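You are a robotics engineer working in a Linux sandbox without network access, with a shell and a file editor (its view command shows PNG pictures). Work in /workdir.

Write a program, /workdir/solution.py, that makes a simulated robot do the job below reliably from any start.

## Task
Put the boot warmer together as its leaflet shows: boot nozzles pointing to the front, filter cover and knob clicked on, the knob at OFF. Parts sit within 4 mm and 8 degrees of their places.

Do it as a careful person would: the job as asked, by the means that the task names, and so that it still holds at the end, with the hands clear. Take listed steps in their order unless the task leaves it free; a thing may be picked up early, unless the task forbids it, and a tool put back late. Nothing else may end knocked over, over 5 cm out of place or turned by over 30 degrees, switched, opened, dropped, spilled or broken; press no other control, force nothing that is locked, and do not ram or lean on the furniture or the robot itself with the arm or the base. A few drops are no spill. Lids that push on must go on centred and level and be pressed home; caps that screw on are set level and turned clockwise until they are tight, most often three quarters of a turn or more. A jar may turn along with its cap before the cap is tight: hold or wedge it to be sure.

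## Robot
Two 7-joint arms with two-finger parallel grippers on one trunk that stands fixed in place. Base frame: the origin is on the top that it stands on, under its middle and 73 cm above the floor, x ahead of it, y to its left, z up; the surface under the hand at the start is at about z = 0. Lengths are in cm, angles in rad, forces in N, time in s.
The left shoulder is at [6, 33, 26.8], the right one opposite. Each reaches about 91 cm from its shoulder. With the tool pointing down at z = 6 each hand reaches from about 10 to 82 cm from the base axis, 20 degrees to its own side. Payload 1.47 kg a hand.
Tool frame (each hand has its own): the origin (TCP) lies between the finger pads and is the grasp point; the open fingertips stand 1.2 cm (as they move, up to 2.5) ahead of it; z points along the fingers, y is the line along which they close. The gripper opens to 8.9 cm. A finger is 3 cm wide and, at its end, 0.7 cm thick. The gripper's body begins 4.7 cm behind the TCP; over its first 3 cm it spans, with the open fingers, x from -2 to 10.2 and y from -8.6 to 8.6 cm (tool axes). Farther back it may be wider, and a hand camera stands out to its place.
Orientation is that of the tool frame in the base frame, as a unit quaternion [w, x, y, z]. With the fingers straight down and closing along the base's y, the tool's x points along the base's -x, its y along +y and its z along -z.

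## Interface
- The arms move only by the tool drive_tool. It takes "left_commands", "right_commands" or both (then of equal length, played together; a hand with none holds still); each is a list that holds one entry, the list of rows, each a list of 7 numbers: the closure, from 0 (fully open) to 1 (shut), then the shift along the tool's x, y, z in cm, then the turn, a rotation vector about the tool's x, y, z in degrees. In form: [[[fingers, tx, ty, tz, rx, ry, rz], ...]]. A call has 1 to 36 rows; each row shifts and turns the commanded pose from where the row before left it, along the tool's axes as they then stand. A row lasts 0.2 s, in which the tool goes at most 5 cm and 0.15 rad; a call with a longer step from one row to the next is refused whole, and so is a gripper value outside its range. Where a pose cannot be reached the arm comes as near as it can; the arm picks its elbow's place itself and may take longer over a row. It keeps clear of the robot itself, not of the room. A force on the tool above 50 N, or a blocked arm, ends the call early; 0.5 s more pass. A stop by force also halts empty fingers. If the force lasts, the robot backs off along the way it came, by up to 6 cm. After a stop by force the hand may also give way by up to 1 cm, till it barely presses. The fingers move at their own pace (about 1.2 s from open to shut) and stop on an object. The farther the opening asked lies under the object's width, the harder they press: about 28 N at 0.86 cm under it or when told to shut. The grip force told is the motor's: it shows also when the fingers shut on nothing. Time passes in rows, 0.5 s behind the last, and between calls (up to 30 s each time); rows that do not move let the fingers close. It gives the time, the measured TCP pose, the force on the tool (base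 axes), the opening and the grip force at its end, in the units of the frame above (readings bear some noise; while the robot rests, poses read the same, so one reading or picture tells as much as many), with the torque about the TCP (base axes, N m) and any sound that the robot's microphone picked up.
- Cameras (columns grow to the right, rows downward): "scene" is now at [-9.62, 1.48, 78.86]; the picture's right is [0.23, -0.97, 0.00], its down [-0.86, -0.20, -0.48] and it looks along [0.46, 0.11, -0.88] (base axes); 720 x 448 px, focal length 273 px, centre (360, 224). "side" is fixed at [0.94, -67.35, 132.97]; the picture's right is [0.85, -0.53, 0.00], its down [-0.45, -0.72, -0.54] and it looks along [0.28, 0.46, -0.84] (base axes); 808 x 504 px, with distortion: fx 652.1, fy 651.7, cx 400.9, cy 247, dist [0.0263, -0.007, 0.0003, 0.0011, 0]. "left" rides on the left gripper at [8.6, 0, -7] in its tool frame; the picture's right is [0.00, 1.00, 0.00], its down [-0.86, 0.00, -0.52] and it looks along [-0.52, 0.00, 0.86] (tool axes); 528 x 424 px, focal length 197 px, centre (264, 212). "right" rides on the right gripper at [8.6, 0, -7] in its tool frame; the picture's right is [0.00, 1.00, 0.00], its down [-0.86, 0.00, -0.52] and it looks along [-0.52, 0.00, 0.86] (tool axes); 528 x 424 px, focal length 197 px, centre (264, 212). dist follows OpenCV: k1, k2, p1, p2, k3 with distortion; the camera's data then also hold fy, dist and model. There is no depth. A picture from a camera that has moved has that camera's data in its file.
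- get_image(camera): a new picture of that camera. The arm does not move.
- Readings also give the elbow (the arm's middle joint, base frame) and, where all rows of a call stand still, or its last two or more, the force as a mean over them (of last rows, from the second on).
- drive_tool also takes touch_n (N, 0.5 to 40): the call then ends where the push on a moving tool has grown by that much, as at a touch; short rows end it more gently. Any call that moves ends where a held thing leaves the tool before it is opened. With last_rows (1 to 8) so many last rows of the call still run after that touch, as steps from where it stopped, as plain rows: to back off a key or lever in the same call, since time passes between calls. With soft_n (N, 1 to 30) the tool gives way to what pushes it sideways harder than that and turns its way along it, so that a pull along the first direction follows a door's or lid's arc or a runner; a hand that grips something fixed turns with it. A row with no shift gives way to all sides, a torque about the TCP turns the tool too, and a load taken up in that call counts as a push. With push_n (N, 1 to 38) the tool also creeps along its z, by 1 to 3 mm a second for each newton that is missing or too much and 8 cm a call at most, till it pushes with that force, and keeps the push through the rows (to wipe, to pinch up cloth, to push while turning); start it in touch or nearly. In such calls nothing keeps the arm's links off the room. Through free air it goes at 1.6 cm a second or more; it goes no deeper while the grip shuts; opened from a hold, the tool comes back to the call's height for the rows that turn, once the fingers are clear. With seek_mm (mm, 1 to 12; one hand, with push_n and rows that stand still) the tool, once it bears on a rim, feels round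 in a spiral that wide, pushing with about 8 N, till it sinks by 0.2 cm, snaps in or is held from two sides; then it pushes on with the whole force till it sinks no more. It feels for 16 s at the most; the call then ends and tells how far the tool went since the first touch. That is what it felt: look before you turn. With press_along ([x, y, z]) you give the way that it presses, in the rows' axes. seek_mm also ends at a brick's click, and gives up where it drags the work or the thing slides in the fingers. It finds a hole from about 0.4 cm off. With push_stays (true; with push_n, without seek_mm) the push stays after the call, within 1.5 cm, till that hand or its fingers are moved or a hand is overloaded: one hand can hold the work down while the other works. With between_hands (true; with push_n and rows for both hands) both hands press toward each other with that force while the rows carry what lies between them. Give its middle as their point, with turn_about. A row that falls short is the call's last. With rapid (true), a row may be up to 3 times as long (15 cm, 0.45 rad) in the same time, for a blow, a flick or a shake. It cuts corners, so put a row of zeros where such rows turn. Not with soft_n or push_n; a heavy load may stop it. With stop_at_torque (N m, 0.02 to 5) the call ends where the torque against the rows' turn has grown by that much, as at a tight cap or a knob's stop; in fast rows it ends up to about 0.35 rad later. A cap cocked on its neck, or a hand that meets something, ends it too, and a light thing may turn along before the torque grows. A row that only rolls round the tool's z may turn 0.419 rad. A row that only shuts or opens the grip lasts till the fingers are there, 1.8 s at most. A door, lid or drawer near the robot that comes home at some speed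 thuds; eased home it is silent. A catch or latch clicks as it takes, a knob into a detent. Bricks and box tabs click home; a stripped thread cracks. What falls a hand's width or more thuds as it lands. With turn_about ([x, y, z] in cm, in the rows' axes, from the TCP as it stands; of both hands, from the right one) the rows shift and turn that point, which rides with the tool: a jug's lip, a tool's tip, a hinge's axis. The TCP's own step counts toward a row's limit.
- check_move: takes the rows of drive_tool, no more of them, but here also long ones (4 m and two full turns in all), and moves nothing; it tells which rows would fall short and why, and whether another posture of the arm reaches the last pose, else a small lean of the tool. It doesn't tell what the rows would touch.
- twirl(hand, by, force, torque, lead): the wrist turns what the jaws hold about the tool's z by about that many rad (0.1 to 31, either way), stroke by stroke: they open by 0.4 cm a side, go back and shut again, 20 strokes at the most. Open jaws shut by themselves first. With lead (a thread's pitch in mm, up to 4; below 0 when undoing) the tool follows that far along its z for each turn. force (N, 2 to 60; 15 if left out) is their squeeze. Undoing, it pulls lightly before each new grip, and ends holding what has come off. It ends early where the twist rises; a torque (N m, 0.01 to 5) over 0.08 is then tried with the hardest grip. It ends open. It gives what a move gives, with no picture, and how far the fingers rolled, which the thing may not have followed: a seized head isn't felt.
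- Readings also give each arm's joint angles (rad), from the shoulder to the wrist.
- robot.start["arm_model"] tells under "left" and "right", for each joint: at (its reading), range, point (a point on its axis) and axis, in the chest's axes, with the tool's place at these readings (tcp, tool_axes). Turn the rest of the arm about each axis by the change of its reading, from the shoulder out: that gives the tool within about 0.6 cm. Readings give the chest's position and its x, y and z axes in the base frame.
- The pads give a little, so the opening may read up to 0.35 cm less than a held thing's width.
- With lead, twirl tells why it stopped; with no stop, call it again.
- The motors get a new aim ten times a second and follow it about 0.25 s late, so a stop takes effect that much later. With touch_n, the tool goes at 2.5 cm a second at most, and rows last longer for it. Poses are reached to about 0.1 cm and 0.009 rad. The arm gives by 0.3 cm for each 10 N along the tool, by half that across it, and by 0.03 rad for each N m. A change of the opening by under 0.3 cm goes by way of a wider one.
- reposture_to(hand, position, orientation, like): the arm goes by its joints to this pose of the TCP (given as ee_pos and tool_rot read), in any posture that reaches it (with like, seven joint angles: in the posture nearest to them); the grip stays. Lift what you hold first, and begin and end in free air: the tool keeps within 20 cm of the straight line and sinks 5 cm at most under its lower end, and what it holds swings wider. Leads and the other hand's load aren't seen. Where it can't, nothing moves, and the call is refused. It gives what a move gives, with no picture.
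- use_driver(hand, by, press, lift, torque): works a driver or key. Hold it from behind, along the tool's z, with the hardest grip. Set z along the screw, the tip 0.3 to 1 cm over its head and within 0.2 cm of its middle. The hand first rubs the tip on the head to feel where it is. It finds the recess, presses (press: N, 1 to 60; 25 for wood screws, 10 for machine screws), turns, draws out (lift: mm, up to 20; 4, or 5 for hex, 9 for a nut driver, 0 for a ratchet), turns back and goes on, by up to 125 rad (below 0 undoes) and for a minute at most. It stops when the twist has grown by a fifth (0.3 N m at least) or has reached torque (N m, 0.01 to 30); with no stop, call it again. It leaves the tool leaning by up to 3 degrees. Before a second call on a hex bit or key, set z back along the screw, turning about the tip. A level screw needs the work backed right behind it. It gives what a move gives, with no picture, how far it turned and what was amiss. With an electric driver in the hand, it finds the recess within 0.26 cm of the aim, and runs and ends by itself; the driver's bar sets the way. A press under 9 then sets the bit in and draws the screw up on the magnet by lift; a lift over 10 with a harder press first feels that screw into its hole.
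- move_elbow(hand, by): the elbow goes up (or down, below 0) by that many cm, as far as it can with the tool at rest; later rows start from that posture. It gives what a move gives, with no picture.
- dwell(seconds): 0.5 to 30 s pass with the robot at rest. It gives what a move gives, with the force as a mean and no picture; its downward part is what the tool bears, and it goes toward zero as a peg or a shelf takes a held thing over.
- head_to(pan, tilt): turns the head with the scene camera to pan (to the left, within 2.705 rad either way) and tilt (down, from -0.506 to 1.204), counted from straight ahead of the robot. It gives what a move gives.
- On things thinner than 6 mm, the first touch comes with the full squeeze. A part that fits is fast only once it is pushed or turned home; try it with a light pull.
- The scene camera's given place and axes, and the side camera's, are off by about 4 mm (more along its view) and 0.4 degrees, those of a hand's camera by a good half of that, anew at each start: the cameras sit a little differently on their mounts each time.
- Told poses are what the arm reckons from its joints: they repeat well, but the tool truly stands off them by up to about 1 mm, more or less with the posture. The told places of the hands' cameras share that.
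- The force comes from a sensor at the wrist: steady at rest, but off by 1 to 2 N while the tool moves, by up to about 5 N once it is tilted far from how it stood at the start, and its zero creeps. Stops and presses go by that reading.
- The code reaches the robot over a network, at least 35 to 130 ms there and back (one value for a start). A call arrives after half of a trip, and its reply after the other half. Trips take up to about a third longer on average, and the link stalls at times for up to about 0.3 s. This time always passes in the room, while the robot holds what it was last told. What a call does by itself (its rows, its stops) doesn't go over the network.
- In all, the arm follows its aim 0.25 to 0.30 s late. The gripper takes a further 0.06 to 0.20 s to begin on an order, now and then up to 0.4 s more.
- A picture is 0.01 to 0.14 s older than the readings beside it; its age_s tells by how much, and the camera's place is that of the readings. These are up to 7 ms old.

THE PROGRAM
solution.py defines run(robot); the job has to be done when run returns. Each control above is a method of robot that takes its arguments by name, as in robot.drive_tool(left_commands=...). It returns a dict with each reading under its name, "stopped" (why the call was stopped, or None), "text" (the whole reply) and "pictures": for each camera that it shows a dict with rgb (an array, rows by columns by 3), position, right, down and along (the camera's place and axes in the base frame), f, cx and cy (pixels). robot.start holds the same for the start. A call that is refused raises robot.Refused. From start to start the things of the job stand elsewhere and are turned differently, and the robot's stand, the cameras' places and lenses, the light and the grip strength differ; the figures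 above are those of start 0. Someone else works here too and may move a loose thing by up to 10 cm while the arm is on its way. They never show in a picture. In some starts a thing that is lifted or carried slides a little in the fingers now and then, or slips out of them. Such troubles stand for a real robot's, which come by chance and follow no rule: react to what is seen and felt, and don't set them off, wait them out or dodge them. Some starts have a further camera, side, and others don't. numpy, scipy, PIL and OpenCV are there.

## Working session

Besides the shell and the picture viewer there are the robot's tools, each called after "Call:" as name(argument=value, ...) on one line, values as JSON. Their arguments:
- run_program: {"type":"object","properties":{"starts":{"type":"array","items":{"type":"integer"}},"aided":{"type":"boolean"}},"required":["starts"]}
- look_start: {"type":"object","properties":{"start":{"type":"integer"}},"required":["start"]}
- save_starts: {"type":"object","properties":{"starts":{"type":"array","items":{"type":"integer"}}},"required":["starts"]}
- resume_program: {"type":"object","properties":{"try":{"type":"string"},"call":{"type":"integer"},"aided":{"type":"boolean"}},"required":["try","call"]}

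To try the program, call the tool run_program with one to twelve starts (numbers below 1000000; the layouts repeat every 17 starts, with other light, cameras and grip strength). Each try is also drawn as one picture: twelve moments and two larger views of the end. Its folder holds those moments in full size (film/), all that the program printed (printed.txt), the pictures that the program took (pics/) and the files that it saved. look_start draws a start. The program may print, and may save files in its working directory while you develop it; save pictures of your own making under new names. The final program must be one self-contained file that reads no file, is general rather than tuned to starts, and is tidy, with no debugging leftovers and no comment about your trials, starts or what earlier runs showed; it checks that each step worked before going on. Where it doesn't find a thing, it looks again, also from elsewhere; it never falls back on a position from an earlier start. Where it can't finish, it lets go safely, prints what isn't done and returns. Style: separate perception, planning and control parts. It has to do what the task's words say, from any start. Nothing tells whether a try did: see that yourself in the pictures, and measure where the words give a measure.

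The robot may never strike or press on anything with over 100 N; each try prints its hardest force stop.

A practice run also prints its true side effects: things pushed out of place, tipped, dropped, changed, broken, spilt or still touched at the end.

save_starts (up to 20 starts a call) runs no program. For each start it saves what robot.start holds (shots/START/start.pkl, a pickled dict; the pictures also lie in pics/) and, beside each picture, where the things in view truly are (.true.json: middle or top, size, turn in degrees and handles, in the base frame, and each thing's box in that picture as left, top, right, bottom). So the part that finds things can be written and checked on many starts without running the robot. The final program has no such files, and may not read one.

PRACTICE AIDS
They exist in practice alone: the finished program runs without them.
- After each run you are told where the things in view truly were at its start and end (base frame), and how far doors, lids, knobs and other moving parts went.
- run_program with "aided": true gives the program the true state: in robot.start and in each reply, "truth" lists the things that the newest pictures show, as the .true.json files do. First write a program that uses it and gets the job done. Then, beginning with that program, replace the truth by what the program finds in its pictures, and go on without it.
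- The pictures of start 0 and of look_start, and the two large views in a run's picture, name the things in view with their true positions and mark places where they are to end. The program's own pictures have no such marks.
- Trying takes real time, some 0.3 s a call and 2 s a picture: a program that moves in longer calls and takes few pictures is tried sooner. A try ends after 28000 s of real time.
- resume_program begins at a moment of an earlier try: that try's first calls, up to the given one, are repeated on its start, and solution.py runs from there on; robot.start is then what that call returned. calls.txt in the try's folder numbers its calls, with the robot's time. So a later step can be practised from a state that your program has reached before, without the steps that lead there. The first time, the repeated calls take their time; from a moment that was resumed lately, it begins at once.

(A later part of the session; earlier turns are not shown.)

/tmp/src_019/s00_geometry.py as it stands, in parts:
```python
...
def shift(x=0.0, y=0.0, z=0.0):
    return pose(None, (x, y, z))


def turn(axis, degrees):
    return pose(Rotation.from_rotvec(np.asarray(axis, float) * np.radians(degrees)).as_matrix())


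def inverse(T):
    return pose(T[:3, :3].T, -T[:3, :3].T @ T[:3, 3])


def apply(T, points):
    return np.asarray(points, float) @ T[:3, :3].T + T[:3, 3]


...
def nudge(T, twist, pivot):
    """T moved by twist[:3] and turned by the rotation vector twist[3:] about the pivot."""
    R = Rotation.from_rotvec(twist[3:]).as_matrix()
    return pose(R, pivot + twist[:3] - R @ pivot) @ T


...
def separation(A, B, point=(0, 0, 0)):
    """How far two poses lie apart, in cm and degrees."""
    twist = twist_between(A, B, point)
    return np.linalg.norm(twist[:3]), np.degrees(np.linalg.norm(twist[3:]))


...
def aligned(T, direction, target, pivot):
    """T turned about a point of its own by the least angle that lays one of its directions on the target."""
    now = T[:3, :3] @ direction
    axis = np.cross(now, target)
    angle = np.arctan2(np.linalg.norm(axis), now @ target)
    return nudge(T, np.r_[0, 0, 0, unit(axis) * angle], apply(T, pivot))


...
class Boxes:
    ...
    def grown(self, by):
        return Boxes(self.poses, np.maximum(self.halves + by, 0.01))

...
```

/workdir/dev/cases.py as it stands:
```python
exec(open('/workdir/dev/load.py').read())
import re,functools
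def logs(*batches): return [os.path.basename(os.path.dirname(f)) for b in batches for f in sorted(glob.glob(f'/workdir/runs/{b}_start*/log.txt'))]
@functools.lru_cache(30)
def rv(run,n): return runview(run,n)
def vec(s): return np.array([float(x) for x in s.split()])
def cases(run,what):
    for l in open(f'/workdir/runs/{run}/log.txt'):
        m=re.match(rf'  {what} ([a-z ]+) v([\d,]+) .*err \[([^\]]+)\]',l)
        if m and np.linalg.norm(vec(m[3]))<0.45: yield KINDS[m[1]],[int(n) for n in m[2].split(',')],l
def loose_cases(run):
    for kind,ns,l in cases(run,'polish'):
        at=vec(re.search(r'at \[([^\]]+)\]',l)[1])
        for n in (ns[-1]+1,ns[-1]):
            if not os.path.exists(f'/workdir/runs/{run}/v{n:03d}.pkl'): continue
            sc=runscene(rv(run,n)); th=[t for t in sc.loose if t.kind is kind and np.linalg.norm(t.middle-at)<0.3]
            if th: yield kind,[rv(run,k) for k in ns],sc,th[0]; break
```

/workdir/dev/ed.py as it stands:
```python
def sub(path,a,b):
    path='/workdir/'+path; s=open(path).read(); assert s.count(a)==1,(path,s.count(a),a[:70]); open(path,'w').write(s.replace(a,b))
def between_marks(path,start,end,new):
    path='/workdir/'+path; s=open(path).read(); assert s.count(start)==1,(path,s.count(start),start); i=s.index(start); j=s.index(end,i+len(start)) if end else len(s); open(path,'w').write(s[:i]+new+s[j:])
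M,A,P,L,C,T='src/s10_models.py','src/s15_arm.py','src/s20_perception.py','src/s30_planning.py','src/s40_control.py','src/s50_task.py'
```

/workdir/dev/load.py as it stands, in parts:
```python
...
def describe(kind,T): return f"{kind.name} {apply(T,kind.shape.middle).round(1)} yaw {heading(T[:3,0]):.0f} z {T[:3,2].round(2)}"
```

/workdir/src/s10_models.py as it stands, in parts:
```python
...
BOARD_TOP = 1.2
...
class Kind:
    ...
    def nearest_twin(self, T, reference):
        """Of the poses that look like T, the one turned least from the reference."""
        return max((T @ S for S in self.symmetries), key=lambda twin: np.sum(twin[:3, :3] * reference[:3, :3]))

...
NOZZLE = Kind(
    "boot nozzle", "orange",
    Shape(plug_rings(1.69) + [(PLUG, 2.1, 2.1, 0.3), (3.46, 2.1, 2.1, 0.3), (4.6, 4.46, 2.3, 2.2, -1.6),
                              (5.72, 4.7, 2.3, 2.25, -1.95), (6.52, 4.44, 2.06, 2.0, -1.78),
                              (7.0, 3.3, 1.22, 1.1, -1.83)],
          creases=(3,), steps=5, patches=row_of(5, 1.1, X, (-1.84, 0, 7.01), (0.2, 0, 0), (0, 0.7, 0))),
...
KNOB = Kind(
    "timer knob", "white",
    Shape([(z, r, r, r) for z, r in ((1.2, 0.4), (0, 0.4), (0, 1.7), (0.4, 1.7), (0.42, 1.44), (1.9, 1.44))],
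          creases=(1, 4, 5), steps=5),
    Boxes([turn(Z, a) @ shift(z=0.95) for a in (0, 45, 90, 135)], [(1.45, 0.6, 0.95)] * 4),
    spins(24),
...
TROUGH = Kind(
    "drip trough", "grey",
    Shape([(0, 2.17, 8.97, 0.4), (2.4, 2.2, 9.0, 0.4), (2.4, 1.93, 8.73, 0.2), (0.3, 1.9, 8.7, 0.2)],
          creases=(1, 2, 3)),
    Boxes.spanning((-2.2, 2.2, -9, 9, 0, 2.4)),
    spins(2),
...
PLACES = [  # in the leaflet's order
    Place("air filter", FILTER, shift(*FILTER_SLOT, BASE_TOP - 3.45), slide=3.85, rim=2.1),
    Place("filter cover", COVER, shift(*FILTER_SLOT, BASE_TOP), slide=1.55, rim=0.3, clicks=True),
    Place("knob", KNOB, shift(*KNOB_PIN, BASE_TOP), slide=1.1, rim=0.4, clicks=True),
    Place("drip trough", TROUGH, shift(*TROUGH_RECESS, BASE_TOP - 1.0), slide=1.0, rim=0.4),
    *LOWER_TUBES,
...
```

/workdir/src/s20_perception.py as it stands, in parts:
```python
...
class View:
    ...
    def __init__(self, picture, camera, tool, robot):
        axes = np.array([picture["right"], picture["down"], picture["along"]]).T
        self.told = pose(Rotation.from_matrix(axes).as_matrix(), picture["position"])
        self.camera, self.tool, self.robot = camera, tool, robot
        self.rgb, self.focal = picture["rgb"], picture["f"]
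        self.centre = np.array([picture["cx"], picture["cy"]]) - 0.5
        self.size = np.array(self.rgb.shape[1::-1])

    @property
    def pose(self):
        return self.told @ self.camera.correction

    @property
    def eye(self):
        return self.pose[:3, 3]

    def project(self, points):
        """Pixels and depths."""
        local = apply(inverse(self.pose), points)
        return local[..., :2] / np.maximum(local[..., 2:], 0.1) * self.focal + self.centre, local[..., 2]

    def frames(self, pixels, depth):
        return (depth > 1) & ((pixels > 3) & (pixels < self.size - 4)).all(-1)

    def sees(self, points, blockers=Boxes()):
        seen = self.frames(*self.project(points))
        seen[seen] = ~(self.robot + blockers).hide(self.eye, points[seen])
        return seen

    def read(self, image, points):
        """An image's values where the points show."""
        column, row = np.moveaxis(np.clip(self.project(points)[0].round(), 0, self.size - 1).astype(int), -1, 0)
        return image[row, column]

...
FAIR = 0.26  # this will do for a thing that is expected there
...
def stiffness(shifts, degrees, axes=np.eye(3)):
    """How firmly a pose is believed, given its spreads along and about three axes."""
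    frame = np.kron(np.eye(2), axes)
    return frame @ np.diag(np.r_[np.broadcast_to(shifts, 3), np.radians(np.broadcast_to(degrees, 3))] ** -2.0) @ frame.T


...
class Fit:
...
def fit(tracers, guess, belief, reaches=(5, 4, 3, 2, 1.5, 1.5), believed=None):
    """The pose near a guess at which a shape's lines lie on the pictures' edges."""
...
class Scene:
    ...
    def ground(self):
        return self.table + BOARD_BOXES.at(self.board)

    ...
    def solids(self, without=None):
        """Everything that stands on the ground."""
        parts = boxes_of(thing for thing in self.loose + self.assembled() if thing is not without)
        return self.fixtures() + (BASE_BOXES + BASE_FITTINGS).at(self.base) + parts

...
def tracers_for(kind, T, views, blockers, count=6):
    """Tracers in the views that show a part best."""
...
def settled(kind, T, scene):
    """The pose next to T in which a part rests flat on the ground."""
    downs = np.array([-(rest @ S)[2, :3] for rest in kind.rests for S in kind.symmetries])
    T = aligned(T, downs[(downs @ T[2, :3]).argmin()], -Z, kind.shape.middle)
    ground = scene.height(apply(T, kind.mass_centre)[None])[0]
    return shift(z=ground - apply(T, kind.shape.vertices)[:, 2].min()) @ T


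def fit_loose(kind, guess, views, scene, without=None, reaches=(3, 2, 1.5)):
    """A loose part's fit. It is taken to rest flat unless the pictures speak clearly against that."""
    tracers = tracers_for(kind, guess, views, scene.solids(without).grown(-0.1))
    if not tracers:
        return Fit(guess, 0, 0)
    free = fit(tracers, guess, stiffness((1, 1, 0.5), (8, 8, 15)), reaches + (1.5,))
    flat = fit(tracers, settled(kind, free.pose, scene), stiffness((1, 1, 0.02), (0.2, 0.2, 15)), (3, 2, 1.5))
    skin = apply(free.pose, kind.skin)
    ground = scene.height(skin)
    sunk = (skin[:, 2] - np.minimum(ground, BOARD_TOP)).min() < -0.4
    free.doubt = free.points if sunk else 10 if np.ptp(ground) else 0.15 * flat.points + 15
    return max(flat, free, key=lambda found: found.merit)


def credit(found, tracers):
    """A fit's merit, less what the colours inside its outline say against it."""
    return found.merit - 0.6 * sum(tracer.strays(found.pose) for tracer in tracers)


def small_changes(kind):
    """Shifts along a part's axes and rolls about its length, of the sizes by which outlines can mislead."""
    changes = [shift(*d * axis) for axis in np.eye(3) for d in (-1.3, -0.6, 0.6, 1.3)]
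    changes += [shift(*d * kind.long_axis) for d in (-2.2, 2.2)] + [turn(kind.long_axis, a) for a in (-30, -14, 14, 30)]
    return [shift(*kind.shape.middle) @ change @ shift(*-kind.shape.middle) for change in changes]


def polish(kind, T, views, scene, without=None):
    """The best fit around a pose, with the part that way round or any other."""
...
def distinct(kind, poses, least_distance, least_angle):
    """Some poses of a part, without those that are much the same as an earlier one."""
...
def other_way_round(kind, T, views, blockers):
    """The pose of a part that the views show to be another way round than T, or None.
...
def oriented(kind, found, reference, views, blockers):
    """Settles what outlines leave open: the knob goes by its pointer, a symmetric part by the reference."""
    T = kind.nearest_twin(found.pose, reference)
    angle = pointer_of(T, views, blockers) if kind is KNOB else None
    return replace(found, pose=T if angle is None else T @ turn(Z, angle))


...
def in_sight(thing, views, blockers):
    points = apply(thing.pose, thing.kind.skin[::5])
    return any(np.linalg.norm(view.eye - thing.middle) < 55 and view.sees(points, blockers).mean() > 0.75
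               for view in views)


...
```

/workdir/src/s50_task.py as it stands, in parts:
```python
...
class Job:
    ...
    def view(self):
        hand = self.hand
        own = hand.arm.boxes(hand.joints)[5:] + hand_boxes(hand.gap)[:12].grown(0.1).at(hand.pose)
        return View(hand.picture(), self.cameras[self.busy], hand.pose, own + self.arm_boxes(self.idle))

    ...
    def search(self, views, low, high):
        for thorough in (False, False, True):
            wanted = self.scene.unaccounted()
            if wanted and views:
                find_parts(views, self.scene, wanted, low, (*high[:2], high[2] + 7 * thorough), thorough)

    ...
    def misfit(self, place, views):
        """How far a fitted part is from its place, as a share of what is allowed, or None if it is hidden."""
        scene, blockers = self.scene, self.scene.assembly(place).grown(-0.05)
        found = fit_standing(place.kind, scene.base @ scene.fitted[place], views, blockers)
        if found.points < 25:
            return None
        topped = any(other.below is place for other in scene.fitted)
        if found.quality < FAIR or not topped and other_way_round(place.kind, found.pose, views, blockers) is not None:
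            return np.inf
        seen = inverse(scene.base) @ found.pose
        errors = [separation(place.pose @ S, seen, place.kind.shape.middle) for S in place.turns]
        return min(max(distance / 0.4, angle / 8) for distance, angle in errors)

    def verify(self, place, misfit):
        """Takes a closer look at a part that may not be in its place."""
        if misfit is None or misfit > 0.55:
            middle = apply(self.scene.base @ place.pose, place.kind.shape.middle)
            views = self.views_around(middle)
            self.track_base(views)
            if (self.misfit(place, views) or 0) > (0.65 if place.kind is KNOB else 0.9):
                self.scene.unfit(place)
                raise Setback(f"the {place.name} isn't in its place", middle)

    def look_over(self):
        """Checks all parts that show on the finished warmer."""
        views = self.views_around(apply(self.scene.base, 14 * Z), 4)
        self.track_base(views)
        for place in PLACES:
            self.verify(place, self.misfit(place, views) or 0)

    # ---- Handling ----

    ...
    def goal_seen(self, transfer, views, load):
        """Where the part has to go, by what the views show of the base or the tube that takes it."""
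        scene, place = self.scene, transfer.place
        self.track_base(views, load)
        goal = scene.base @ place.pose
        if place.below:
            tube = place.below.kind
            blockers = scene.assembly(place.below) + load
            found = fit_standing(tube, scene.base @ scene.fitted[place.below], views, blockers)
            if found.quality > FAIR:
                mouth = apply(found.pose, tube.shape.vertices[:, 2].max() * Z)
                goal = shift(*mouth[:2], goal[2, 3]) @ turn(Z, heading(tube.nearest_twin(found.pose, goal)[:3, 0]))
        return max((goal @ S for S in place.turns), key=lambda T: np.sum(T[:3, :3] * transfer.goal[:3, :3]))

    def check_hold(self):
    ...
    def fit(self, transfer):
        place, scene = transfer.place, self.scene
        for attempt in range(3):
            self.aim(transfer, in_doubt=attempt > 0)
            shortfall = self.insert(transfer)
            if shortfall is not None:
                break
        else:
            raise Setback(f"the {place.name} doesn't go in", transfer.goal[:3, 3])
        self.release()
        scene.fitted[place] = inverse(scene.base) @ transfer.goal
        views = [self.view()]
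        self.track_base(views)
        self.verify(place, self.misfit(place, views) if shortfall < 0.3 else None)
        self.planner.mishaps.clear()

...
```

```bash
cd /workdir; cat > /tmp/t8.py <<'E'
import glob,re,collections,numpy as np
np.set_printoptions(precision=2,suppress=True)
G=collections.defaultdict(list)
for f in sorted(glob.glob('/workdir/runs/0[12][2358 0]_start*/log.txt')):
    last=None
    for l in open(f):
        m=re.match(r'  standing ([a-z ]+) v([\d,]+) .*err \[([^\]]+)\]',l)
        if m: last=(m[1],m[2].count(',')+1,l)
        m=re.match(r'  misfit (.*) (\S+)$',l)
        if m and last and m[2]!='None': G[last[0],last[1]>1].append((float(m[2]),f.split('/')[-2],last[2]))
for k,v in sorted(G.items()):
    a=np.array([x[0] for x in v]); a=np.minimum(a,9); print(k,len(a),np.percentile(a,[50,90,97]),np.sort(a)[-6:])
for k,v in sorted(G.items()):
    if k[1]:
        for x in v:
            if x[0]>0.5: print(x[0],x[1],x[2][11:170].strip())
E
python /tmp/t8.py | cut -c1-200; grep -B12 -A12 "didn't come up" runs/023_start202/log.txt | grep -v "drift\|  base v" | cut -c1-200
```

```text
('air filter', False) 54 [0.11 0.17 1.11] [0.17 0.19 0.19 1.05 1.19 9.  ]
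('air filter', True) 3 [0.33 7.27 8.48] [0.3  0.33 9.  ]
('boot nozzle', False) 90 [0.23 0.38 0.53] [0.4  0.4  0.52 0.56 0.62 0.66]
('boot nozzle', True) 83 [0.31 0.46 0.5 ] [0.47 0.48 0.49 0.51 0.54 0.57]
('boot tube', False) 190 [0.14 0.29 0.43] [0.47 0.47 0.58 0.59 0.67 0.77]
('boot tube', True) 180 [0.21 0.44 0.58] [0.58 0.59 0.62 0.67 0.7  0.71]
('drip trough', False) 51 [0.16 0.26 0.27] [0.26 0.26 0.27 0.27 0.27 0.41]
('drip trough', True) 44 [0.19 0.33 0.99] [0.32 0.33 0.36 0.81 1.06 1.19]
('filter cover', False) 57 [0.09 0.15 0.18] [0.16 0.16 0.16 0.17 0.19 0.4 ]
('filter cover', True) 42 [0.21 0.37 0.38] [0.37 0.37 0.38 0.38 0.38 0.42]
('glove paddle', False) 83 [0.2  0.35 0.54] [0.42 0.47 0.51 0.56 0.56 0.66]
('glove paddle', True) 89 [0.23 0.36 0.44] [0.42 0.43 0.44 0.44 0.49 0.63]
('glove tube', False) 86 [0.11 0.21 0.25] [0.22 0.23 0.24 0.27 0.42 0.5 ]
('glove tube', True) 113 [0.2  1.02 1.1 ] [1.08 1.1  1.1  1.17 2.51 2.62]
('timer knob', False) 54 [0.14 0.34 0.76] [0.35 0.39 0.43 0.57 1.04 2.26]
('timer knob', True) 46 [0.21 0.42 0.62] [0.38 0.46 0.49 0.57 0.65 2.13]
inf 012_start24 air filter v24,25,26 q 0.18 n 162 moved [ 0.05  0.01 -0.04] [0.2 0.1 0.3] err [ 0.79 -0.05 -0.02] yaw 0/2 tilt 0.2/0
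0.54 015_start34 boot nozzle v102,103,104,105 q 0.67 n 536 moved [0.04 0.01 0.16] [ 0.3 -0.3  0.1] err [ 0.06 -0.03  0.12] yaw -0/0 tilt 0.4/0
0.57 015_start37 boot nozzle v71,72,73 q 0.70 n 295 moved [-0.02  0.12  0.13] [0.1 0.2 0.4] err [-0.06 -0.04  0.1 ] yaw 1/1 tilt 0.2/0
0.51 015_start46 boot nozzle v108,109,110,111 q 0.71 n 488 moved [-0.07  0.03  0.11] [ 0.1 -0.5 -0.3] err [-0.1   0.02  0.1 ] yaw 1/1 tilt 0.5/0
0.59 012_start20 boot tube v133,134,135,136 q 0.64 n 185 moved [-0.02  0.    0.23] [ 0.3 -0.1 -1.2] err [-0.05 -0.13  0.21] yaw -1/-1 tilt 0.2/0
0.54 015_start34 boot tube v102,103,104,105 q 0.50 n 215 moved [ 0.1  -0.02  0.17] [-0.3  0.3 -0. ] err [0.1  0.03 0.13] yaw -0/0 tilt 0.4/0
0.58 015_start43 boot tube v125,126,127,128 q 0.65 n 148 moved [ 0.05 -0.01  0.23] [-0.4 -0.7 -0. ] err [-0.03 -0.    0.18] yaw -0/90 tilt 0.8/0
0.58 015_start49 boot tube v111,112,113,114 q 0.53 n 169 moved [ 0.03 -0.15  0.23] [ 0.5 -0.1  0.1] err [-0.02 -0.    0.22] yaw -90/0 tilt 0.5/0
0.52 018_start55 boot tube v83,84,85,86 q 0.53 n 165 moved [-0.07  0.01  0.2 ] [-1.   0.6 -0.5] err [-0.11 -0.01  0.16] yaw 90/90 tilt 1.2/0
0.53 018_start62 boot tube v102,103,104,105 q 0.53 n 114 moved [-0.06  0.01  0.2 ] [ 0.4  0.4 -0.2] err [-0.09 -0.01  0.19] yaw -0/1 tilt 0.6/0
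0.7 018_start66 boot tube v116,117,118,119 q 0.60 n 167 moved [-0.06 -0.02  0.27] [-0.7 -0.2  0.1] err [-0.01 -0.02  0.23] yaw -1/179 tilt 0.8/0
0.71 018_start66 boot tube v116,117,118,119 q 0.54 n 105 moved [0.04 0.01 0.28] [ 0.1  0.6 -0.4] err [-0.04 -0.01  0.26] yaw 88/-1 tilt 0.6/0
0.55 018_start66 boot tube v123,124,125 q 0.53 n 103 moved [ 0.07 -0.02  0.21] [ 0.1  0.7 -1. ] err [ 0.07 -0.06  0.18] yaw 88/-1 tilt 0.7/0
0.67 020_start171 boot tube v114,115,116,117 q 0.51 n 132 moved [ 0.15 -0.02  0.26] [ 0.4 -0.  -0.1] err [-0.04 -0.09  0.23] yaw -91/270 tilt 0.4/0
0.62 023_start204 boot tube v98,99,100,101 q 0.50 n 175 moved [-0.03  0.14  0.25] [ 0.2 -0.3 -0.2] err [ 0.02 -0.11  0.26] yaw 90/90 tilt 0.3/0
0.52 023_start206 boot tube v130,131,132,133 q 0.51 n 187 moved [ 0.12 -0.01  0.14] [0.2 0.1 0.6] err [0.05 0.08 0.07] yaw 1/-90 tilt 0.2/0
0.81 018_start62 drip trough v102,103,104,105 q 0.64 n 772 moved [0.02 0.   0.32] [ 0.   0.9 -0.3] err [-0.06 -0.01  0.32] yaw 179/0 tilt 1.0/0
1.19 023_start215 drip trough v95,96,97,98 q 0.75 n 798 moved [-0.1   0.16  0.44] [2.8 0.6 0. ] err [-0.03 -0.17 -0.1 ] yaw -180/0 tilt 2.8/3
1.06 023_start215 drip trough v99,100,101 q 0.76 n 654 moved [-0.11 -0.    0.41] [ 2.6 -0.3  0. ] err [ 0.01 -0.34 -0.11] yaw -180/0 tilt 2.5/3
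0.63 023_start210 glove paddle v94,95,96,97 q 0.65 n 214 moved [-0.13 -0.13  0.  ] [-0.1  0.3 -0.4] err [ 0.   -0.05 -0.08] yaw -179/1 tilt 0.3/0
0.71 012_start18 glove tube v87,88,89,90 q 0.48 n 102 moved [-0.06  0.01  0.28] [-0.2  0.3 -0.3] err [-0.13  0.02  0.3 ] yaw 90/0 tilt 0.3/0
0.99 012_start20 glove tube v133,134,135,136 q 0.50 n 52 moved [ 0.08 -0.09  0.38] [-0.2  1.3  0. ] err [-0.01 -0.16  0.36] yaw 180/1 tilt 1.4/0
0.54 015_start35 glove tube v90,91,92,93 q 0.54 n 98 moved [-0.03 -0.03  0.21] [ 0.6 -0.3 -0.5] err [-0.06  0.    0.18] yaw 90/1 tilt 0.7/0
1.02 015_start36 glove tube v80,81,82,83 q 0.40 n 67 moved [-0.08 -0.02  0.4 ] [0.  0.7 0.2] err [-0.26 -0.05  0.32] yaw 0/180 tilt 0.8/0
2.51 015_start36 glove tube v80,81,82,83 q 0.41 n 58 moved [-0.01  0.11  1.  ] [-0.1 -0.7 -0. ] err [-0.05  0.03  0.97] yaw -90/91 tilt 0.7/0
0.67 015_start37 glove tube v121,122,123,124 q 0.51 n 78 moved [-0.04 -0.01  0.27] [ 0.2  0.4 -0.2] err [-0.14  0.01  0.25] yaw 180/0 tilt 0.5/0
0.67 015_start37 glove tube v125,126,127 q 0.55 n 103 moved [-0.    0.07  0.26] [0.5 0.3 0.3] err [0.05 0.02 0.24] yaw -180/0 tilt 0.6/0
1.1 015_start37 glove tube v121,122,123,124 q 0.44 n 103 moved [-0.23  0.15  0.34] [-0.4  0.2  0.1] err [-0.21  0.1   0.34] yaw -180/180 tilt 0.4/0
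1.08 015_start41 glove tube v95,96,97,98 q 0.50 n 48 moved [-0.01 -0.02  0.43] [-0.1  1.4  0. ] err [-0.06 -0.02  0.43] yaw 1/1 tilt 1.4/0
1.06 015_start41 glove tube v95,96,97,98 q 0.50 n 64 moved [-0.1   0.09  0.4 ] [-0.3  0.2 -0.2] err [-0.13  0.1   0.36] yaw 0/0 tilt 0.2/0
1.06 015_start42 glove tube v97,98,99,100 q 0.64 n 62 moved [-0.08  0.06  0.41] [0.6 1.4 0.5] err [0.05 0.03 0.34] yaw 1/0 tilt 1.5/0
0.85 015_start43 glove tube v125,126,127,128 q 0.53 n 61 moved [-0.02 -0.04  0.34] [-0.1  0.7  0.2] err [-0.1  -0.07  0.3 ] yaw 0/-90 tilt 0.8/0
1.0 015_start45 glove tube v113,114,115,116 q 0.47 n 80 moved [-0.09 -0.09  0.38] [-0.   0.8  0.3] err [0.09 0.04 0.39] yaw 1/-90 tilt 0.8/0
0.96 015_start49 glove tube v111,112,113,114 q 0.55 n 75 moved [-0.07  0.05  0.37] [-0.4  0.9 -0.7] err [-0.03  0.07  0.37] yaw -91/180 tilt 1.0/0
2.62 018_start51 glove tube v101,102,103,104 q 0.50 n 73 moved [ 0.02 -0.01  1.05] [0.2 0.5 0. ] err [ 0.   -0.09  1.03] yaw 90/270 tilt 0.6/0
0.74 018_start53 glove tube v86,87,88,89 q 0.62 n 74 moved [-0.09 -0.04  0.28] [-0.4  0.5 -0.7] err [-0.06  0.05  0.27] yaw -1/180 tilt 0.6/0
0.95 018_start56 glove tube v80,81,82,83 q 0.55 n 72 moved [-0.08 -0.04  0.37] [-0.5  0.7 -0.4] err [-0.07 -0.08  0.31] yaw 90/179 tilt 0.8/0
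0.91 018_start56 glove tube v80,81,82,83 q 0.53 n 76 moved [-0.07 -0.02  0.36] [-0.   0.7  0.1] err [-0.04 -0.09  0.31] yaw -90/180 tilt 0.7/0
0.76 018_start57 glove tube v107,108,109,110 q 0.61 n 73 moved [-0.11  0.02  0.29] [-0.2  0.4 -0.4] err [-0.13  0.01  0.25] yaw -0/180 tilt 0.4/0
1.08 018_start58 glove tube v87,88,89,90 q 0.53 n 59 moved [-0.1   0.09  0.41] [-0.   0.1 -0.3] err [-0.03  0.17  0.41] yaw -0/0 tilt 0.2/0
1.1 018_start60 glove tube v99,100,101,102 q 0.49 n 60 moved [-0.07  0.13  0.41] [-0.1  0.3 -0. ] err [0.04 0.16 0.43] yaw 0/270 tilt 0.3/0
0.82 020_start170 glove tube v128,129,130,131 q 0.58 n 60 moved [-0.05 -0.04  0.32] [-0.1  0.2  0.2] err [-0.06 -0.04  0.28] yaw 87/267 tilt 0.3/0
1.17 020_start171 glove tube v114,115,116,117 q 0.50 n 76 moved [ 0.02 -0.02  0.47] [0.2 0.6 0.2] err [-0.05 -0.03  0.43] yaw -90/-90 tilt 0.7/0
0.97 023_start203 glove tube v91,92,93,94 q 0.52 n 74 moved [-0.07 -0.04  0.38] [-0.4  0.9 -0.6] err [-0.01 -0.06  0.35] yaw 179/180 tilt 1.1/0
0.59 023_start204 glove tube v98,99,100,101 q 0.56 n 58 moved [ 0.23 -0.01  0.04] [0.1 1.  0.1] err [ 0.13 -0.11  0.03] yaw 90/270 tilt 1.1/0
0.78 023_start205 glove tube v89,90,91,92 q 0.63 n 74 moved [-0.03  0.01  0.31] [-0.4  0.4 -0.4] err [0.04 0.09 0.3 ] yaw 90/0 tilt 0.5/0
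1.05 023_start206 glove tube v130,131,132,133 q 0.51 n 59 moved [-0.06  0.13  0.39] [-0.3  0.6 -0.1] err [-0.03  0.17  0.33] yaw -90/90 tilt 0.8/0
0.56 023_start207 glove tube v113,114,115,116 q 0.52 n 82 moved [0.   0.03 0.22] [0.2 0.4 0. ] err [0.05 0.04 0.26] yaw 180/0 tilt 0.5/0
0.61 023_start207 glove tube v117,118,119 q 0.46 n 103 moved [0.04 0.04 0.24] [ 0.6 -0.3  0.1] err [0.15 0.07 0.24] yaw -180/0 tilt 0.7/0
0.84 023_start208 glove tube v88,89,90,91 q 0.59 n 58 moved [-0.08  0.07  0.32] [ 0.5  0.9 -0.1] err [-0.07  0.21  0.28] yaw -90/179 tilt 1.1/0
0.96 023_start210 glove tube v94,95,96,97 q 0.56 n 52 moved [-0.04  0.05  0.38] [-0.3 -0.1 -0.3] err [-0.05  0.04  0.35] yaw 2/-88 tilt 0.3/0
0.94 023_start211 glove tube v77,78,79,80 q 0.53 n 68 moved [-0.04 -0.07  0.37] [-0.1  0.6 -0.3] err [-0.15 -0.18  0.36] yaw 2/2 tilt 0.5/0
1.08 023_start212 glove tube v91,92,93,94 q 0.60 n 56 moved [-0.12  0.13  0.39] [-0.1  0.3 -0.1] err [-0.05 -0.01  0.4 ] yaw 2/2 tilt 0.3/0
2.13 010_start13 timer knob v36,37,38 q 0.34 n 90 moved [ 0.02 -0.14 -0.11] [0.2 0.1 6. ] err [-0.25 -0.33  0.68] yaw -5/-12 tilt 0.4/0
0.65 012_start18 timer knob v33,34,35 q 0.67 n 117 moved [-0.02 -0.02  0.  ] [-0.2  0.1 -5.2] err [-0.05  0.   -0.03] yaw -5/-4 tilt 0.3/0
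0.57 012_start18 timer knob v87,88,89,90 q 0.70 n 138 moved [ 0.   -0.03 -0.03] [-0.  -0.3 -4.5] err [-0.   -0.01 -0.07] yaw -4/-4 tilt 0.3/0
  polish glove tube v75,76 at [ 16.4 -26.9   1.5] q 0.55 n 179 moved [0.1  0.16] err [ 0.05  0.03 -0.03] yaw 169/214 tilt 90.0/90
    #328 t607 r touch_n=2 [ 16.76 -26.35   5.29] F [ 0.2 -0.1  1.1] gap 0.0  TOUCH
    #329 t612 r push_n=5 [ 10.83 -15.89   5.26] F [ 0.7 -2.8  8.2] gap 0.0  
INSPECT [ 10.52 -16.54   1.47]
  polish glove tube v77,78,79 at [ 10.6 -16.5   1.5] q 0.58 n 216 moved [0.07 0.04] err [ 0.08  0.08 -0.03] yaw 126/218 tilt 90.0/90
PLAN right glove tube #337 57s: right glove tube [ 10.6 -16.5   1.5] cost 6.6 w 3.0 slant 15/75 pt [0.  0.  8.1] goal [ 35.5 -20.2   6. ] back False
  polish glove tube v80 at [ 10.5 -16.5   1.5] q 0.61 n 88 moved [0.06 0.15] err [ 0.03  0.05 -0.03] yaw -49/218 tilt 90.0/90
  polish glove tube v80,81 at [ 10.5 -16.5   1.5] q 0.68 n 214 moved [0.05 0.36] err [ 0.02  0.1  -0.03] yaw -75/218 tilt 90.0/90
    #344 t657 r touch_n=6 [  8.16 -13.6    3.24] F [-0.2  0.   1. ] gap 4.37  
  grip gap 2.94 F [-0.3 -0.4  0.9]
    #347 t662 r  [  8.13 -13.44   7.75] F [ 0.2 -0.3  0.4] gap 0.0  stopped in row 5 (right hand): the held thing left the tool; the commanded pose is now the measured one
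RECOVER #347 the glove tube didn't come up [ 10.52 -16.5    1.47]
INSPECT [ 10.52 -16.5    1.47]
  polish glove tube v82,83,84 at [ 10.5 -16.4   1.5] q 0.55 n 215 moved [0.06 0.75] err [ 0.12 -0.01 -0.03] yaw 179/218 tilt 90.0/90
  find_parts v82,83,84 17s thorough False wanted 1 left []
PLAN right glove tube #356 64s: right glove tube [ 10.5 -16.4   1.5] cost 6.6 w 3.0 slant 15/75 pt [0.  0.  8.1] goal [ 35.5 -20.2   6. ] back False
INSPECT [ 10.52 -16.41   1.47]
  polish glove tube v85,86,87 at [ 10.6 -16.4   1.5] q 0.56 n 216 moved [0.04 0.03] err [ 0.15  0.   -0.03] yaw -175/218 tilt 90.0/90
PLAN right glove tube #362 46s: right glove tube [ 10.6 -16.4   1.5] cost 6.6 w 3.0 slant 15/75 pt [0.  0.  8.1] goal [ 35.6 -20.2   6. ] back False
  polish glove tube v88 at [ 10.4 -16.4   1.5] q 0.62 n 87 moved [0.14 0.02] err [ 0.02  0.04 -0.03] yaw 129/218 tilt 90.0/90
  polish glove tube v88,89 at [ 10.5 -16.4   1.5] q 0.68 n 215 moved [0.04 0.28] err [ 0.06  0.04 -0.02] yaw -67/218 tilt 90.0/90
    #369 t736 r touch_n=6 [  8.21 -13.41   3.24] F [-0.3 -0.5  0.7] gap 4.4  
```

```bash
cd /workdir; pkill -f t_flip; cat > /tmp/e.py <<'E'
exec(open('/workdir/dev/ed.py').read())
between_marks(T,'''        topped = any(''','''    def verify(''','''        if found.quality < FAIR or other_way_round(place.kind, found.pose, views, blockers) is not None:
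            return np.inf
        seen, shape = inverse(scene.base) @ found.pose, place.kind.shape
        target = place.nearest_turn(place.pose, seen)
        distance, angle = separation(target, seen, shape.middle)
        at_corners = np.linalg.norm(apply(seen, shape.vertices) - apply(target, shape.vertices), axis=1).max()
        return max(distance / 0.4, angle / 8, at_corners / 0.7)

''')
sub(M,'''    @property
    def turns(self):
        """The ways round in which the part is right: the knob has its pointer to show OFF."""
        return [pose()] if self.kind is KNOB else self.kind.symmetries
''','''    @property
    def turns(self):
        """The ways round in which the part is right: the knob has its pointer to show OFF."""
        return [pose()] if self.kind is KNOB else self.kind.symmetries

    def nearest_turn(self, T, reference):
        return T if self.kind is KNOB else self.kind.nearest_twin(T, reference)
''')
sub(T,"        return max((goal @ S for S in place.turns), key=lambda T: np.sum(T[:3, :3] * transfer.goal[:3, :3]))\n","        return place.nearest_turn(goal, transfer.goal)\n")
sub(T,'''        """Checks all parts that show on the finished warmer."""''','''        """Checks the finished warmer. A tube is right if what it carries is."""''')
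sub(T,'''        for place in PLACES:
            self.verify(place, self.misfit(place, views) or 0)
''','''        for place in PLACES:
            if not any(other.below is place for other in PLACES):
                self.verify(place, self.misfit(place, views) or 0)
''')
sub(T,'''        self.verify(place, self.misfit(place, views) if shortfall < 0.3 else None)
''','''        felt_home = shortfall < 0.3 and place.kind is not TROUGH  # one end of the trough may still be on the rim
        self.verify(place, self.misfit(place, views) if felt_home else None)
''')
sub(P,'''    free.doubt = free.points if sunk else 10 if np.ptp(ground) else 0.15 * flat.points + 15
''','''    uneven = np.ptp(ground) or ground.max() > BOARD_TOP
    free.doubt = free.points if sunk else 10 if uneven else 0.15 * flat.points + 15
''')
sub(P,'''    points = apply(thing.pose, thing.kind.skin[::5])
    return any(np.linalg.norm(view.eye - thing.middle) < 55 and view.sees(points, blockers).mean() > 0.75
''','''    """Whether some view shows most of a thing, as far as it stands out of what holds it."""
    points = apply(thing.pose, thing.kind.skin[::5])
    points = points[blockers.distance(points) > 0]
    return any(np.linalg.norm(view.eye - thing.middle) < 55 and view.sees(points, blockers).sum() > 0.75 * len(points)
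''')
E
python /tmp/e.py
cat > /tmp/t9.py <<'E'
exec(open('/workdir/dev/cases.py').read())
def ok(kind,A,B):
    d,a=separation(kind.nearest_twin(A,B),B,kind.shape.middle); return d<0.6 and a<12
C=[('015_start40',63),('015_start45',34),('015_start45',39),('012_start19',103),('012_start20',42),('012_start21',35),('012_start21',38),('012_start21',44),('012_start23',62),('012_start23',72)]
part=int(sys.argv[1]); tot=good=0; T0=time.time()
for run,n in C[part::2]:
    rng=np.random.default_rng(n)
    for kind,V,sc,th in loose_cases(run):
        if V[0].n!=n or len(V)<2 or (kind is not TROUGH and th.pose[2,2]>0.5 and kind is not NOZZLE): continue
        tr=tracers_for(kind,th.pose,V,sc.solids(th).grown(-0.1),4)
        a=polish(kind,th.pose,V,sc,th)
        if not ok(kind,a.pose,th.pose): print('FALSE',run,n,describe(kind,a.pose))
        for k in range(6):
            S=kind.lookalikes[k%len(kind.lookalikes)]
            w=fit_loose(kind,settled(kind,shift(*rng.normal(0,0.6,2))@th.pose@S,sc),V,sc,th)
            if w.quality<0.25: continue
            c=polish(kind,w.pose,V,sc,th); tot+=1; good+=ok(kind,c.pose,th.pose)
            if not ok(kind,c.pose,th.pose): print(run,n,describe(kind,th.pose),f'q{a.quality:.2f} n{a.points:.0f} c{credit(a,tr):.0f} ->',describe(kind,c.pose)[9:],f'q{c.quality:.2f} n{c.points:.0f} c{credit(c,tr):.0f}',flush=True)
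print(good,'/',tot,round(time.time()-T0))
E
export OMP_NUM_THREADS=1; for p in 0 1; do python /tmp/t9.py $p > /tmp/o$p 2>&1 & done; wait; cat /tmp/o0 /tmp/o1 | cut -c1-220
```

```text
015_start40 63 boot tube [11.7 16.7  2.1] yaw -172 z [-0.98 -0.21 -0.  ] q0.70 n331 c118 ->  [11.5 17.3  2.1] yaw 125 z [0.96 0.29 0.  ] q0.40 n180 c-4
015_start40 63 boot tube [11.7 16.7  2.1] yaw -172 z [-0.98 -0.21 -0.  ] q0.70 n331 c118 ->  [13.8 16.9  2.1] yaw 31 z [ 0.99  0.15 -0.  ] q0.47 n169 c17
015_start40 63 boot tube [11.7 16.7  2.1] yaw -172 z [-0.98 -0.21 -0.  ] q0.70 n331 c118 ->  [12.1 16.1  2.1] yaw 159 z [-1.   -0.09 -0.  ] q0.43 n334 c23
015_start45 39 drip trough [ 18.9 -41.1   1.9] yaw 146 z [-0.12 -0.01  0.99] q0.56 n882 c116 -> gh [ 18.5 -42.4   3.3] yaw -42 z [ 0.74 -0.44 -0.51] q0.53 n430 c18
015_start45 39 drip trough [ 18.9 -41.1   1.9] yaw 146 z [-0.12 -0.01  0.99] q0.56 n882 c116 -> gh [ 18.2 -41.2   1.2] yaw -33 z [ 0. -0. -1.] q0.32 n321 c-52
015_start45 39 drip trough [ 18.9 -41.1   1.9] yaw 146 z [-0.12 -0.01  0.99] q0.56 n882 c116 -> gh [ 18.8 -40.8   1.2] yaw 147 z [-0.  0.  1.] q0.37 n917 c-43
015_start45 39 drip trough [ 18.9 -41.1   1.9] yaw 146 z [-0.12 -0.01  0.99] q0.56 n882 c116 -> gh [ 18.5 -41.2   1.2] yaw -33 z [-0. -0.  1.] q0.37 n913 c-33
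015_start45 39 drip trough [ 18.9 -41.1   1.9] yaw 146 z [-0.12 -0.01  0.99] q0.56 n882 c116 -> gh [ 18.4 -41.3   1.2] yaw 147 z [-0. -0.  1.] q0.35 n911 c-35
012_start20 42 drip trough [19.4 -3.9  1.9] yaw -174 z [-0.24  0.01  0.97] q0.70 n966 c312 -> gh [20.1 -4.   2.2] yaw -173 z [1.   0.1  0.01] q0.41 n666 c-10
012_start23 62 boot tube [11.2 20.8  2.1] yaw -1 z [-0.98 -0.2   0.  ] q0.55 n326 c54 ->  [13.4 21.5  2.1] yaw -67 z [ 0.97  0.24 -0.  ] q0.40 n170 c8
012_start23 62 boot tube [11.2 20.8  2.1] yaw -1 z [-0.98 -0.2   0.  ] q0.55 n326 c54 ->  [13.4 21.5  2.1] yaw -71 z [ 0.97  0.24 -0.  ] q0.41 n170 c8
012_start23 62 boot tube [11.2 20.8  2.1] yaw -1 z [-0.98 -0.2   0.  ] q0.55 n326 c54 ->  [13.4 21.5  2.1] yaw -70 z [ 0.97  0.24 -0.  ] q0.40 n170 c8
11 / 23 218
012_start21 35 drip trough [ 18.  -23.2   2. ] yaw 73 z [-0.1 -0.   1. ] q0.75 n917 c299 -> gh [ 17.7 -24.    2.2] yaw 74 z [-0.28 -0.96  0.01] q0.39 n440 c-39
012_start23 72 boot tube [11.2 20.8  2.1] yaw -160 z [-0.98 -0.2  -0.  ] q0.56 n326 c58 ->  [13.3 21.3  2.1] yaw -23 z [ 0.98  0.21 -0.  ] q0.33 n172 c-4
012_start23 72 boot tube [11.2 20.8  2.1] yaw -160 z [-0.98 -0.2  -0.  ] q0.56 n326 c58 ->  [ 9.9 20.5  2.1] yaw 174 z [0.99 0.16 0.  ] q0.44 n191 c-11
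7 / 10 101
```

```bash
cd /workdir; cat > /tmp/e.py <<'E'
exec(open('/workdir/dev/ed.py').read())
between_marks(P,'def small_changes(kind):','def distinct(','''def small_changes(kind):
    """Shifts along a part's axes and rolls about its length, of the sizes by which outlines can mislead."""
    changes = [shift(*d * axis) for axis in np.eye(3) for d in (-1.3, -0.6, 0.6, 1.3)]
    changes += [shift(*d * kind.long_axis) for d in (-2.2, 2.2)] + [turn(kind.long_axis, a) for a in (-30, -14, 14, 30)]
    return [shift(*kind.shape.middle) @ change @ shift(*-kind.shape.middle) for change in changes]


def ways_round(kind, T, scene):
    """The other ways in which a part may lie where T has it: as its body lies there, or flat on the ground."""
    others = [T @ S for S in kind.lookalikes]
    others += [settled(kind, other, scene) for other in [*others, aligned(T, Z, Z, kind.shape.middle)]]
    return distinct(kind, [T, *others], 1.0, 30)[1:]


def polish(kind, T, views, scene, without=None):
    """The best fit around a pose, with the part that way round or any other. The poorer it is, the wider the search."""
    tracers = tracers_for(kind, T, views, scene.solids(without).grown(-0.1), 4)
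    if not tracers:
        return Fit(T, 0, 0)
    middle, fits = kind.shape.middle, []

    @cache
    def appeal(found):
        return credit(found, tracers) + 0.08 * found.points * (found.pose[2, 2] > 0.9)

    def best_of(found, count=1):
        return sorted(found, key=appeal, reverse=True)[:count]

    def refit(guess, reaches=(4, 3, 2, 1.5)):
        return fit(tracers, guess, stiffness((1, 1, 0.5), (8, 8, 15)), reaches)

    def climb(found):
        for _ in range(3):
            last, (found,) = found, best_of([found] + [refit(found.pose @ C) for C in small_changes(kind)])
            if appeal(found) - appeal(last) < 0.03 * found.points:
                break
        return found

    fits = [climb(refit(T))]
    for _ in range(3):
        own, = best_of(fits)
        ways = ways_round(kind, own.pose, scene)
        plain = own.quality > 0.55 and own.pose[2, 2] > 0.9
        rivals = [rival for rival in best_of(map(refit, ways), 3) if not plain or rival.quality > 0.7 * own.quality]
        if VARIANT&1 and credit(own, tracers) < 0.12 * own.points:
            twists = np.random.default_rng(len(fits)).normal(0, (1, 1, 0.5, 0.1, 0.1, 0.1), (60, 6))
            scattered = (nudge(way, twist, apply(way, middle)) for way, twist in zip(itertools.cycle([own.pose, *ways]), twists))
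            rivals += best_of((refit(guess, (8, 5, 3, 2, 1.5) if VARIANT&2 else (4,3,2,1.5)) for guess in scattered), 2)
        if VARIANT&4 and credit(own, tracers) < 0.12 * own.points:
            rivals += best_of((refit(guess, (14, 10, 7, 5, 3, 2, 1.5)) for guess in [own.pose, *ways]), 2)
        fits += map(climb, rivals)
        if appeal(best_of(fits)[0]) - appeal(own) < 0.03 * own.points:
            break
    guesses = distinct(kind, [T] + [found.pose for found in best_of(fits, 3)], 0.15, 3)
    best, = best_of(fit_loose(kind, guess, views, scene, without) for guess in guesses)
    return oriented(kind, best, T, views, scene.solids(without))


''')
E
cp src/s20_perception.py /tmp/p_before.py; python /tmp/e.py; sed -i 's/^part=int(sys.argv\[1\]);/VARIANT=int(sys.argv[2]); part=int(sys.argv[1]);/' /tmp/t9.py
export OMP_NUM_THREADS=1; (for v in 3 4; do python /tmp/t9.py 0 $v > /tmp/o0$v 2>&1; done) & (for v in 3 4 1; do python /tmp/t9.py 1 $v > /tmp/o1$v 2>&1; done; python /tmp/t9.py 0 1 > /tmp/o01 2>&1) & wait; tail -qn1 /tmp/o01 /tmp/o11 /tmp/o03 /tmp/o13 /tmp/o04 /tmp/o14
```

```text
Still running in the background as job /tmp/bash_jobs.1000/7d4e4c1f8c91 (pid 9397).
```

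```bash
cd /tmp; for v in 1 3 4; do echo variant $v; cat o0$v o1$v | cut -c1-200; done
```

```text
variant 1
015_start40 63 boot tube [11.7 16.7  2.1] yaw -172 z [-0.98 -0.21 -0.  ] q0.70 n331 c118 ->  [13.8 16.9  2.1] yaw 31 z [ 0.99  0.15 -0.  ] q0.47 n169 c17
015_start45 39 drip trough [ 18.9 -41.1   1.9] yaw 146 z [-0.12 -0.01  0.99] q0.56 n882 c116 -> gh [ 18.3 -41.9   2.2] yaw 147 z [-0.84  0.54  0.01] q0.39 n315 c-34
015_start45 39 drip trough [ 18.9 -41.1   1.9] yaw 146 z [-0.12 -0.01  0.99] q0.56 n882 c116 -> gh [ 18.2 -41.5   1.2] yaw 148 z [-0. -0.  1.] q0.42 n910 c41
015_start45 39 drip trough [ 18.9 -41.1   1.9] yaw 146 z [-0.12 -0.01  0.99] q0.56 n882 c116 -> gh [ 18.5 -41.2   1.2] yaw 147 z [-0. -0.  1.] q0.36 n913 c-35
015_start45 39 drip trough [ 18.9 -41.1   1.9] yaw 146 z [-0.12 -0.01  0.99] q0.56 n882 c116 -> gh [ 18.5 -41.2   1.2] yaw -33 z [-0. -0.  1.] q0.37 n913 c-33
015_start45 39 drip trough [ 18.9 -41.1   1.9] yaw 146 z [-0.12 -0.01  0.99] q0.56 n882 c116 -> gh [ 18.1 -41.3   1.2] yaw 146 z [-0. -0.  1.] q0.33 n909 c-30
012_start23 62 boot tube [11.2 20.8  2.1] yaw -1 z [-0.98 -0.2   0.  ] q0.55 n326 c54 ->  [13.4 21.5  2.1] yaw -67 z [ 0.97  0.24 -0.  ] q0.40 n170 c8
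012_start23 62 boot tube [11.2 20.8  2.1] yaw -1 z [-0.98 -0.2   0.  ] q0.55 n326 c54 ->  [13.4 21.5  2.1] yaw -71 z [ 0.97  0.24 -0.  ] q0.41 n170 c8
012_start23 62 boot tube [11.2 20.8  2.1] yaw -1 z [-0.98 -0.2   0.  ] q0.55 n326 c54 ->  [13.4 21.5  2.1] yaw -70 z [ 0.97  0.24 -0.  ] q0.40 n170 c8
14 / 23 365
012_start21 44 drip trough [ 18.  -23.2   2. ] yaw 73 z [-0.09  0.    1.  ] q0.75 n908 c298 -> gh [ 19.  -23.6   2. ] yaw -106 z [-0.1  0.   1. ] q0.67 n890 c214
012_start23 72 boot tube [11.2 20.8  2.1] yaw -160 z [-0.98 -0.2  -0.  ] q0.56 n326 c58 ->  [13.3 21.3  2.1] yaw -23 z [ 0.98  0.21 -0.  ] q0.33 n172 c-4
012_start23 72 boot tube [11.2 20.8  2.1] yaw -160 z [-0.98 -0.2  -0.  ] q0.56 n326 c58 ->  [ 9.9 20.5  2.1] yaw 174 z [0.99 0.16 0.  ] q0.44 n191 c-11
7 / 10 151
variant 3
015_start40 63 boot tube [11.7 16.7  2.1] yaw -172 z [-0.98 -0.21 -0.  ] q0.70 n331 c118 ->  [13.8 16.9  2.1] yaw 31 z [ 0.99  0.15 -0.  ] q0.47 n169 c17
015_start45 39 drip trough [ 18.9 -41.1   1.9] yaw 146 z [-0.12 -0.01  0.99] q0.56 n882 c116 -> gh [ 18.2 -41.5   1.2] yaw 148 z [-0. -0.  1.] q0.42 n911 c39
015_start45 39 drip trough [ 18.9 -41.1   1.9] yaw 146 z [-0.12 -0.01  0.99] q0.56 n882 c116 -> gh [ 18.5 -41.2   1.2] yaw 146 z [-0. -0.  1.] q0.37 n914 c-30
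015_start45 39 drip trough [ 18.9 -41.1   1.9] yaw 146 z [-0.12 -0.01  0.99] q0.56 n882 c116 -> gh [ 18.4 -41.2   1.2] yaw -34 z [-0. -0.  1.] q0.37 n914 c-29
015_start45 39 drip trough [ 18.9 -41.1   1.9] yaw 146 z [-0.12 -0.01  0.99] q0.56 n882 c116 -> gh [ 18.2 -41.3   1.2] yaw 147 z [-0. -0.  1.] q0.34 n910 c-27
012_start23 62 boot tube [11.2 20.8  2.1] yaw -1 z [-0.98 -0.2   0.  ] q0.55 n326 c54 ->  [13.4 21.5  2.1] yaw -67 z [ 0.97  0.24 -0.  ] q0.40 n170 c8
012_start23 62 boot tube [11.2 20.8  2.1] yaw -1 z [-0.98 -0.2   0.  ] q0.55 n326 c54 ->  [13.4 21.5  2.1] yaw -71 z [ 0.97  0.24 -0.  ] q0.41 n170 c8
012_start23 62 boot tube [11.2 20.8  2.1] yaw -1 z [-0.98 -0.2   0.  ] q0.55 n326 c54 ->  [13.4 21.5  2.1] yaw -70 z [ 0.97  0.24 -0.  ] q0.40 n170 c8
15 / 23 360
10 / 10 156
variant 4
015_start40 63 boot tube [11.7 16.7  2.1] yaw -172 z [-0.98 -0.21 -0.  ] q0.70 n331 c118 ->  [13.8 16.9  2.1] yaw 31 z [ 0.99  0.15 -0.  ] q0.47 n169 c17
015_start45 39 drip trough [ 18.9 -41.1   1.9] yaw 146 z [-0.12 -0.01  0.99] q0.56 n882 c116 -> gh [ 18.2 -41.2   1.2] yaw -33 z [ 0. -0. -1.] q0.32 n321 c-52
012_start20 42 drip trough [19.4 -3.9  1.9] yaw -174 z [-0.24  0.01  0.97] q0.70 n966 c312 -> gh [19.7 -3.2  1.2] yaw 6 z [ 0. -0. -1.] q0.29 n319 c-72
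012_start23 62 boot tube [11.2 20.8  2.1] yaw -1 z [-0.98 -0.2   0.  ] q0.55 n326 c54 ->  [13.4 21.5  2.1] yaw -71 z [ 0.97  0.24 -0.  ] q0.41 n170 c8
19 / 23 288
10 / 10 137
```

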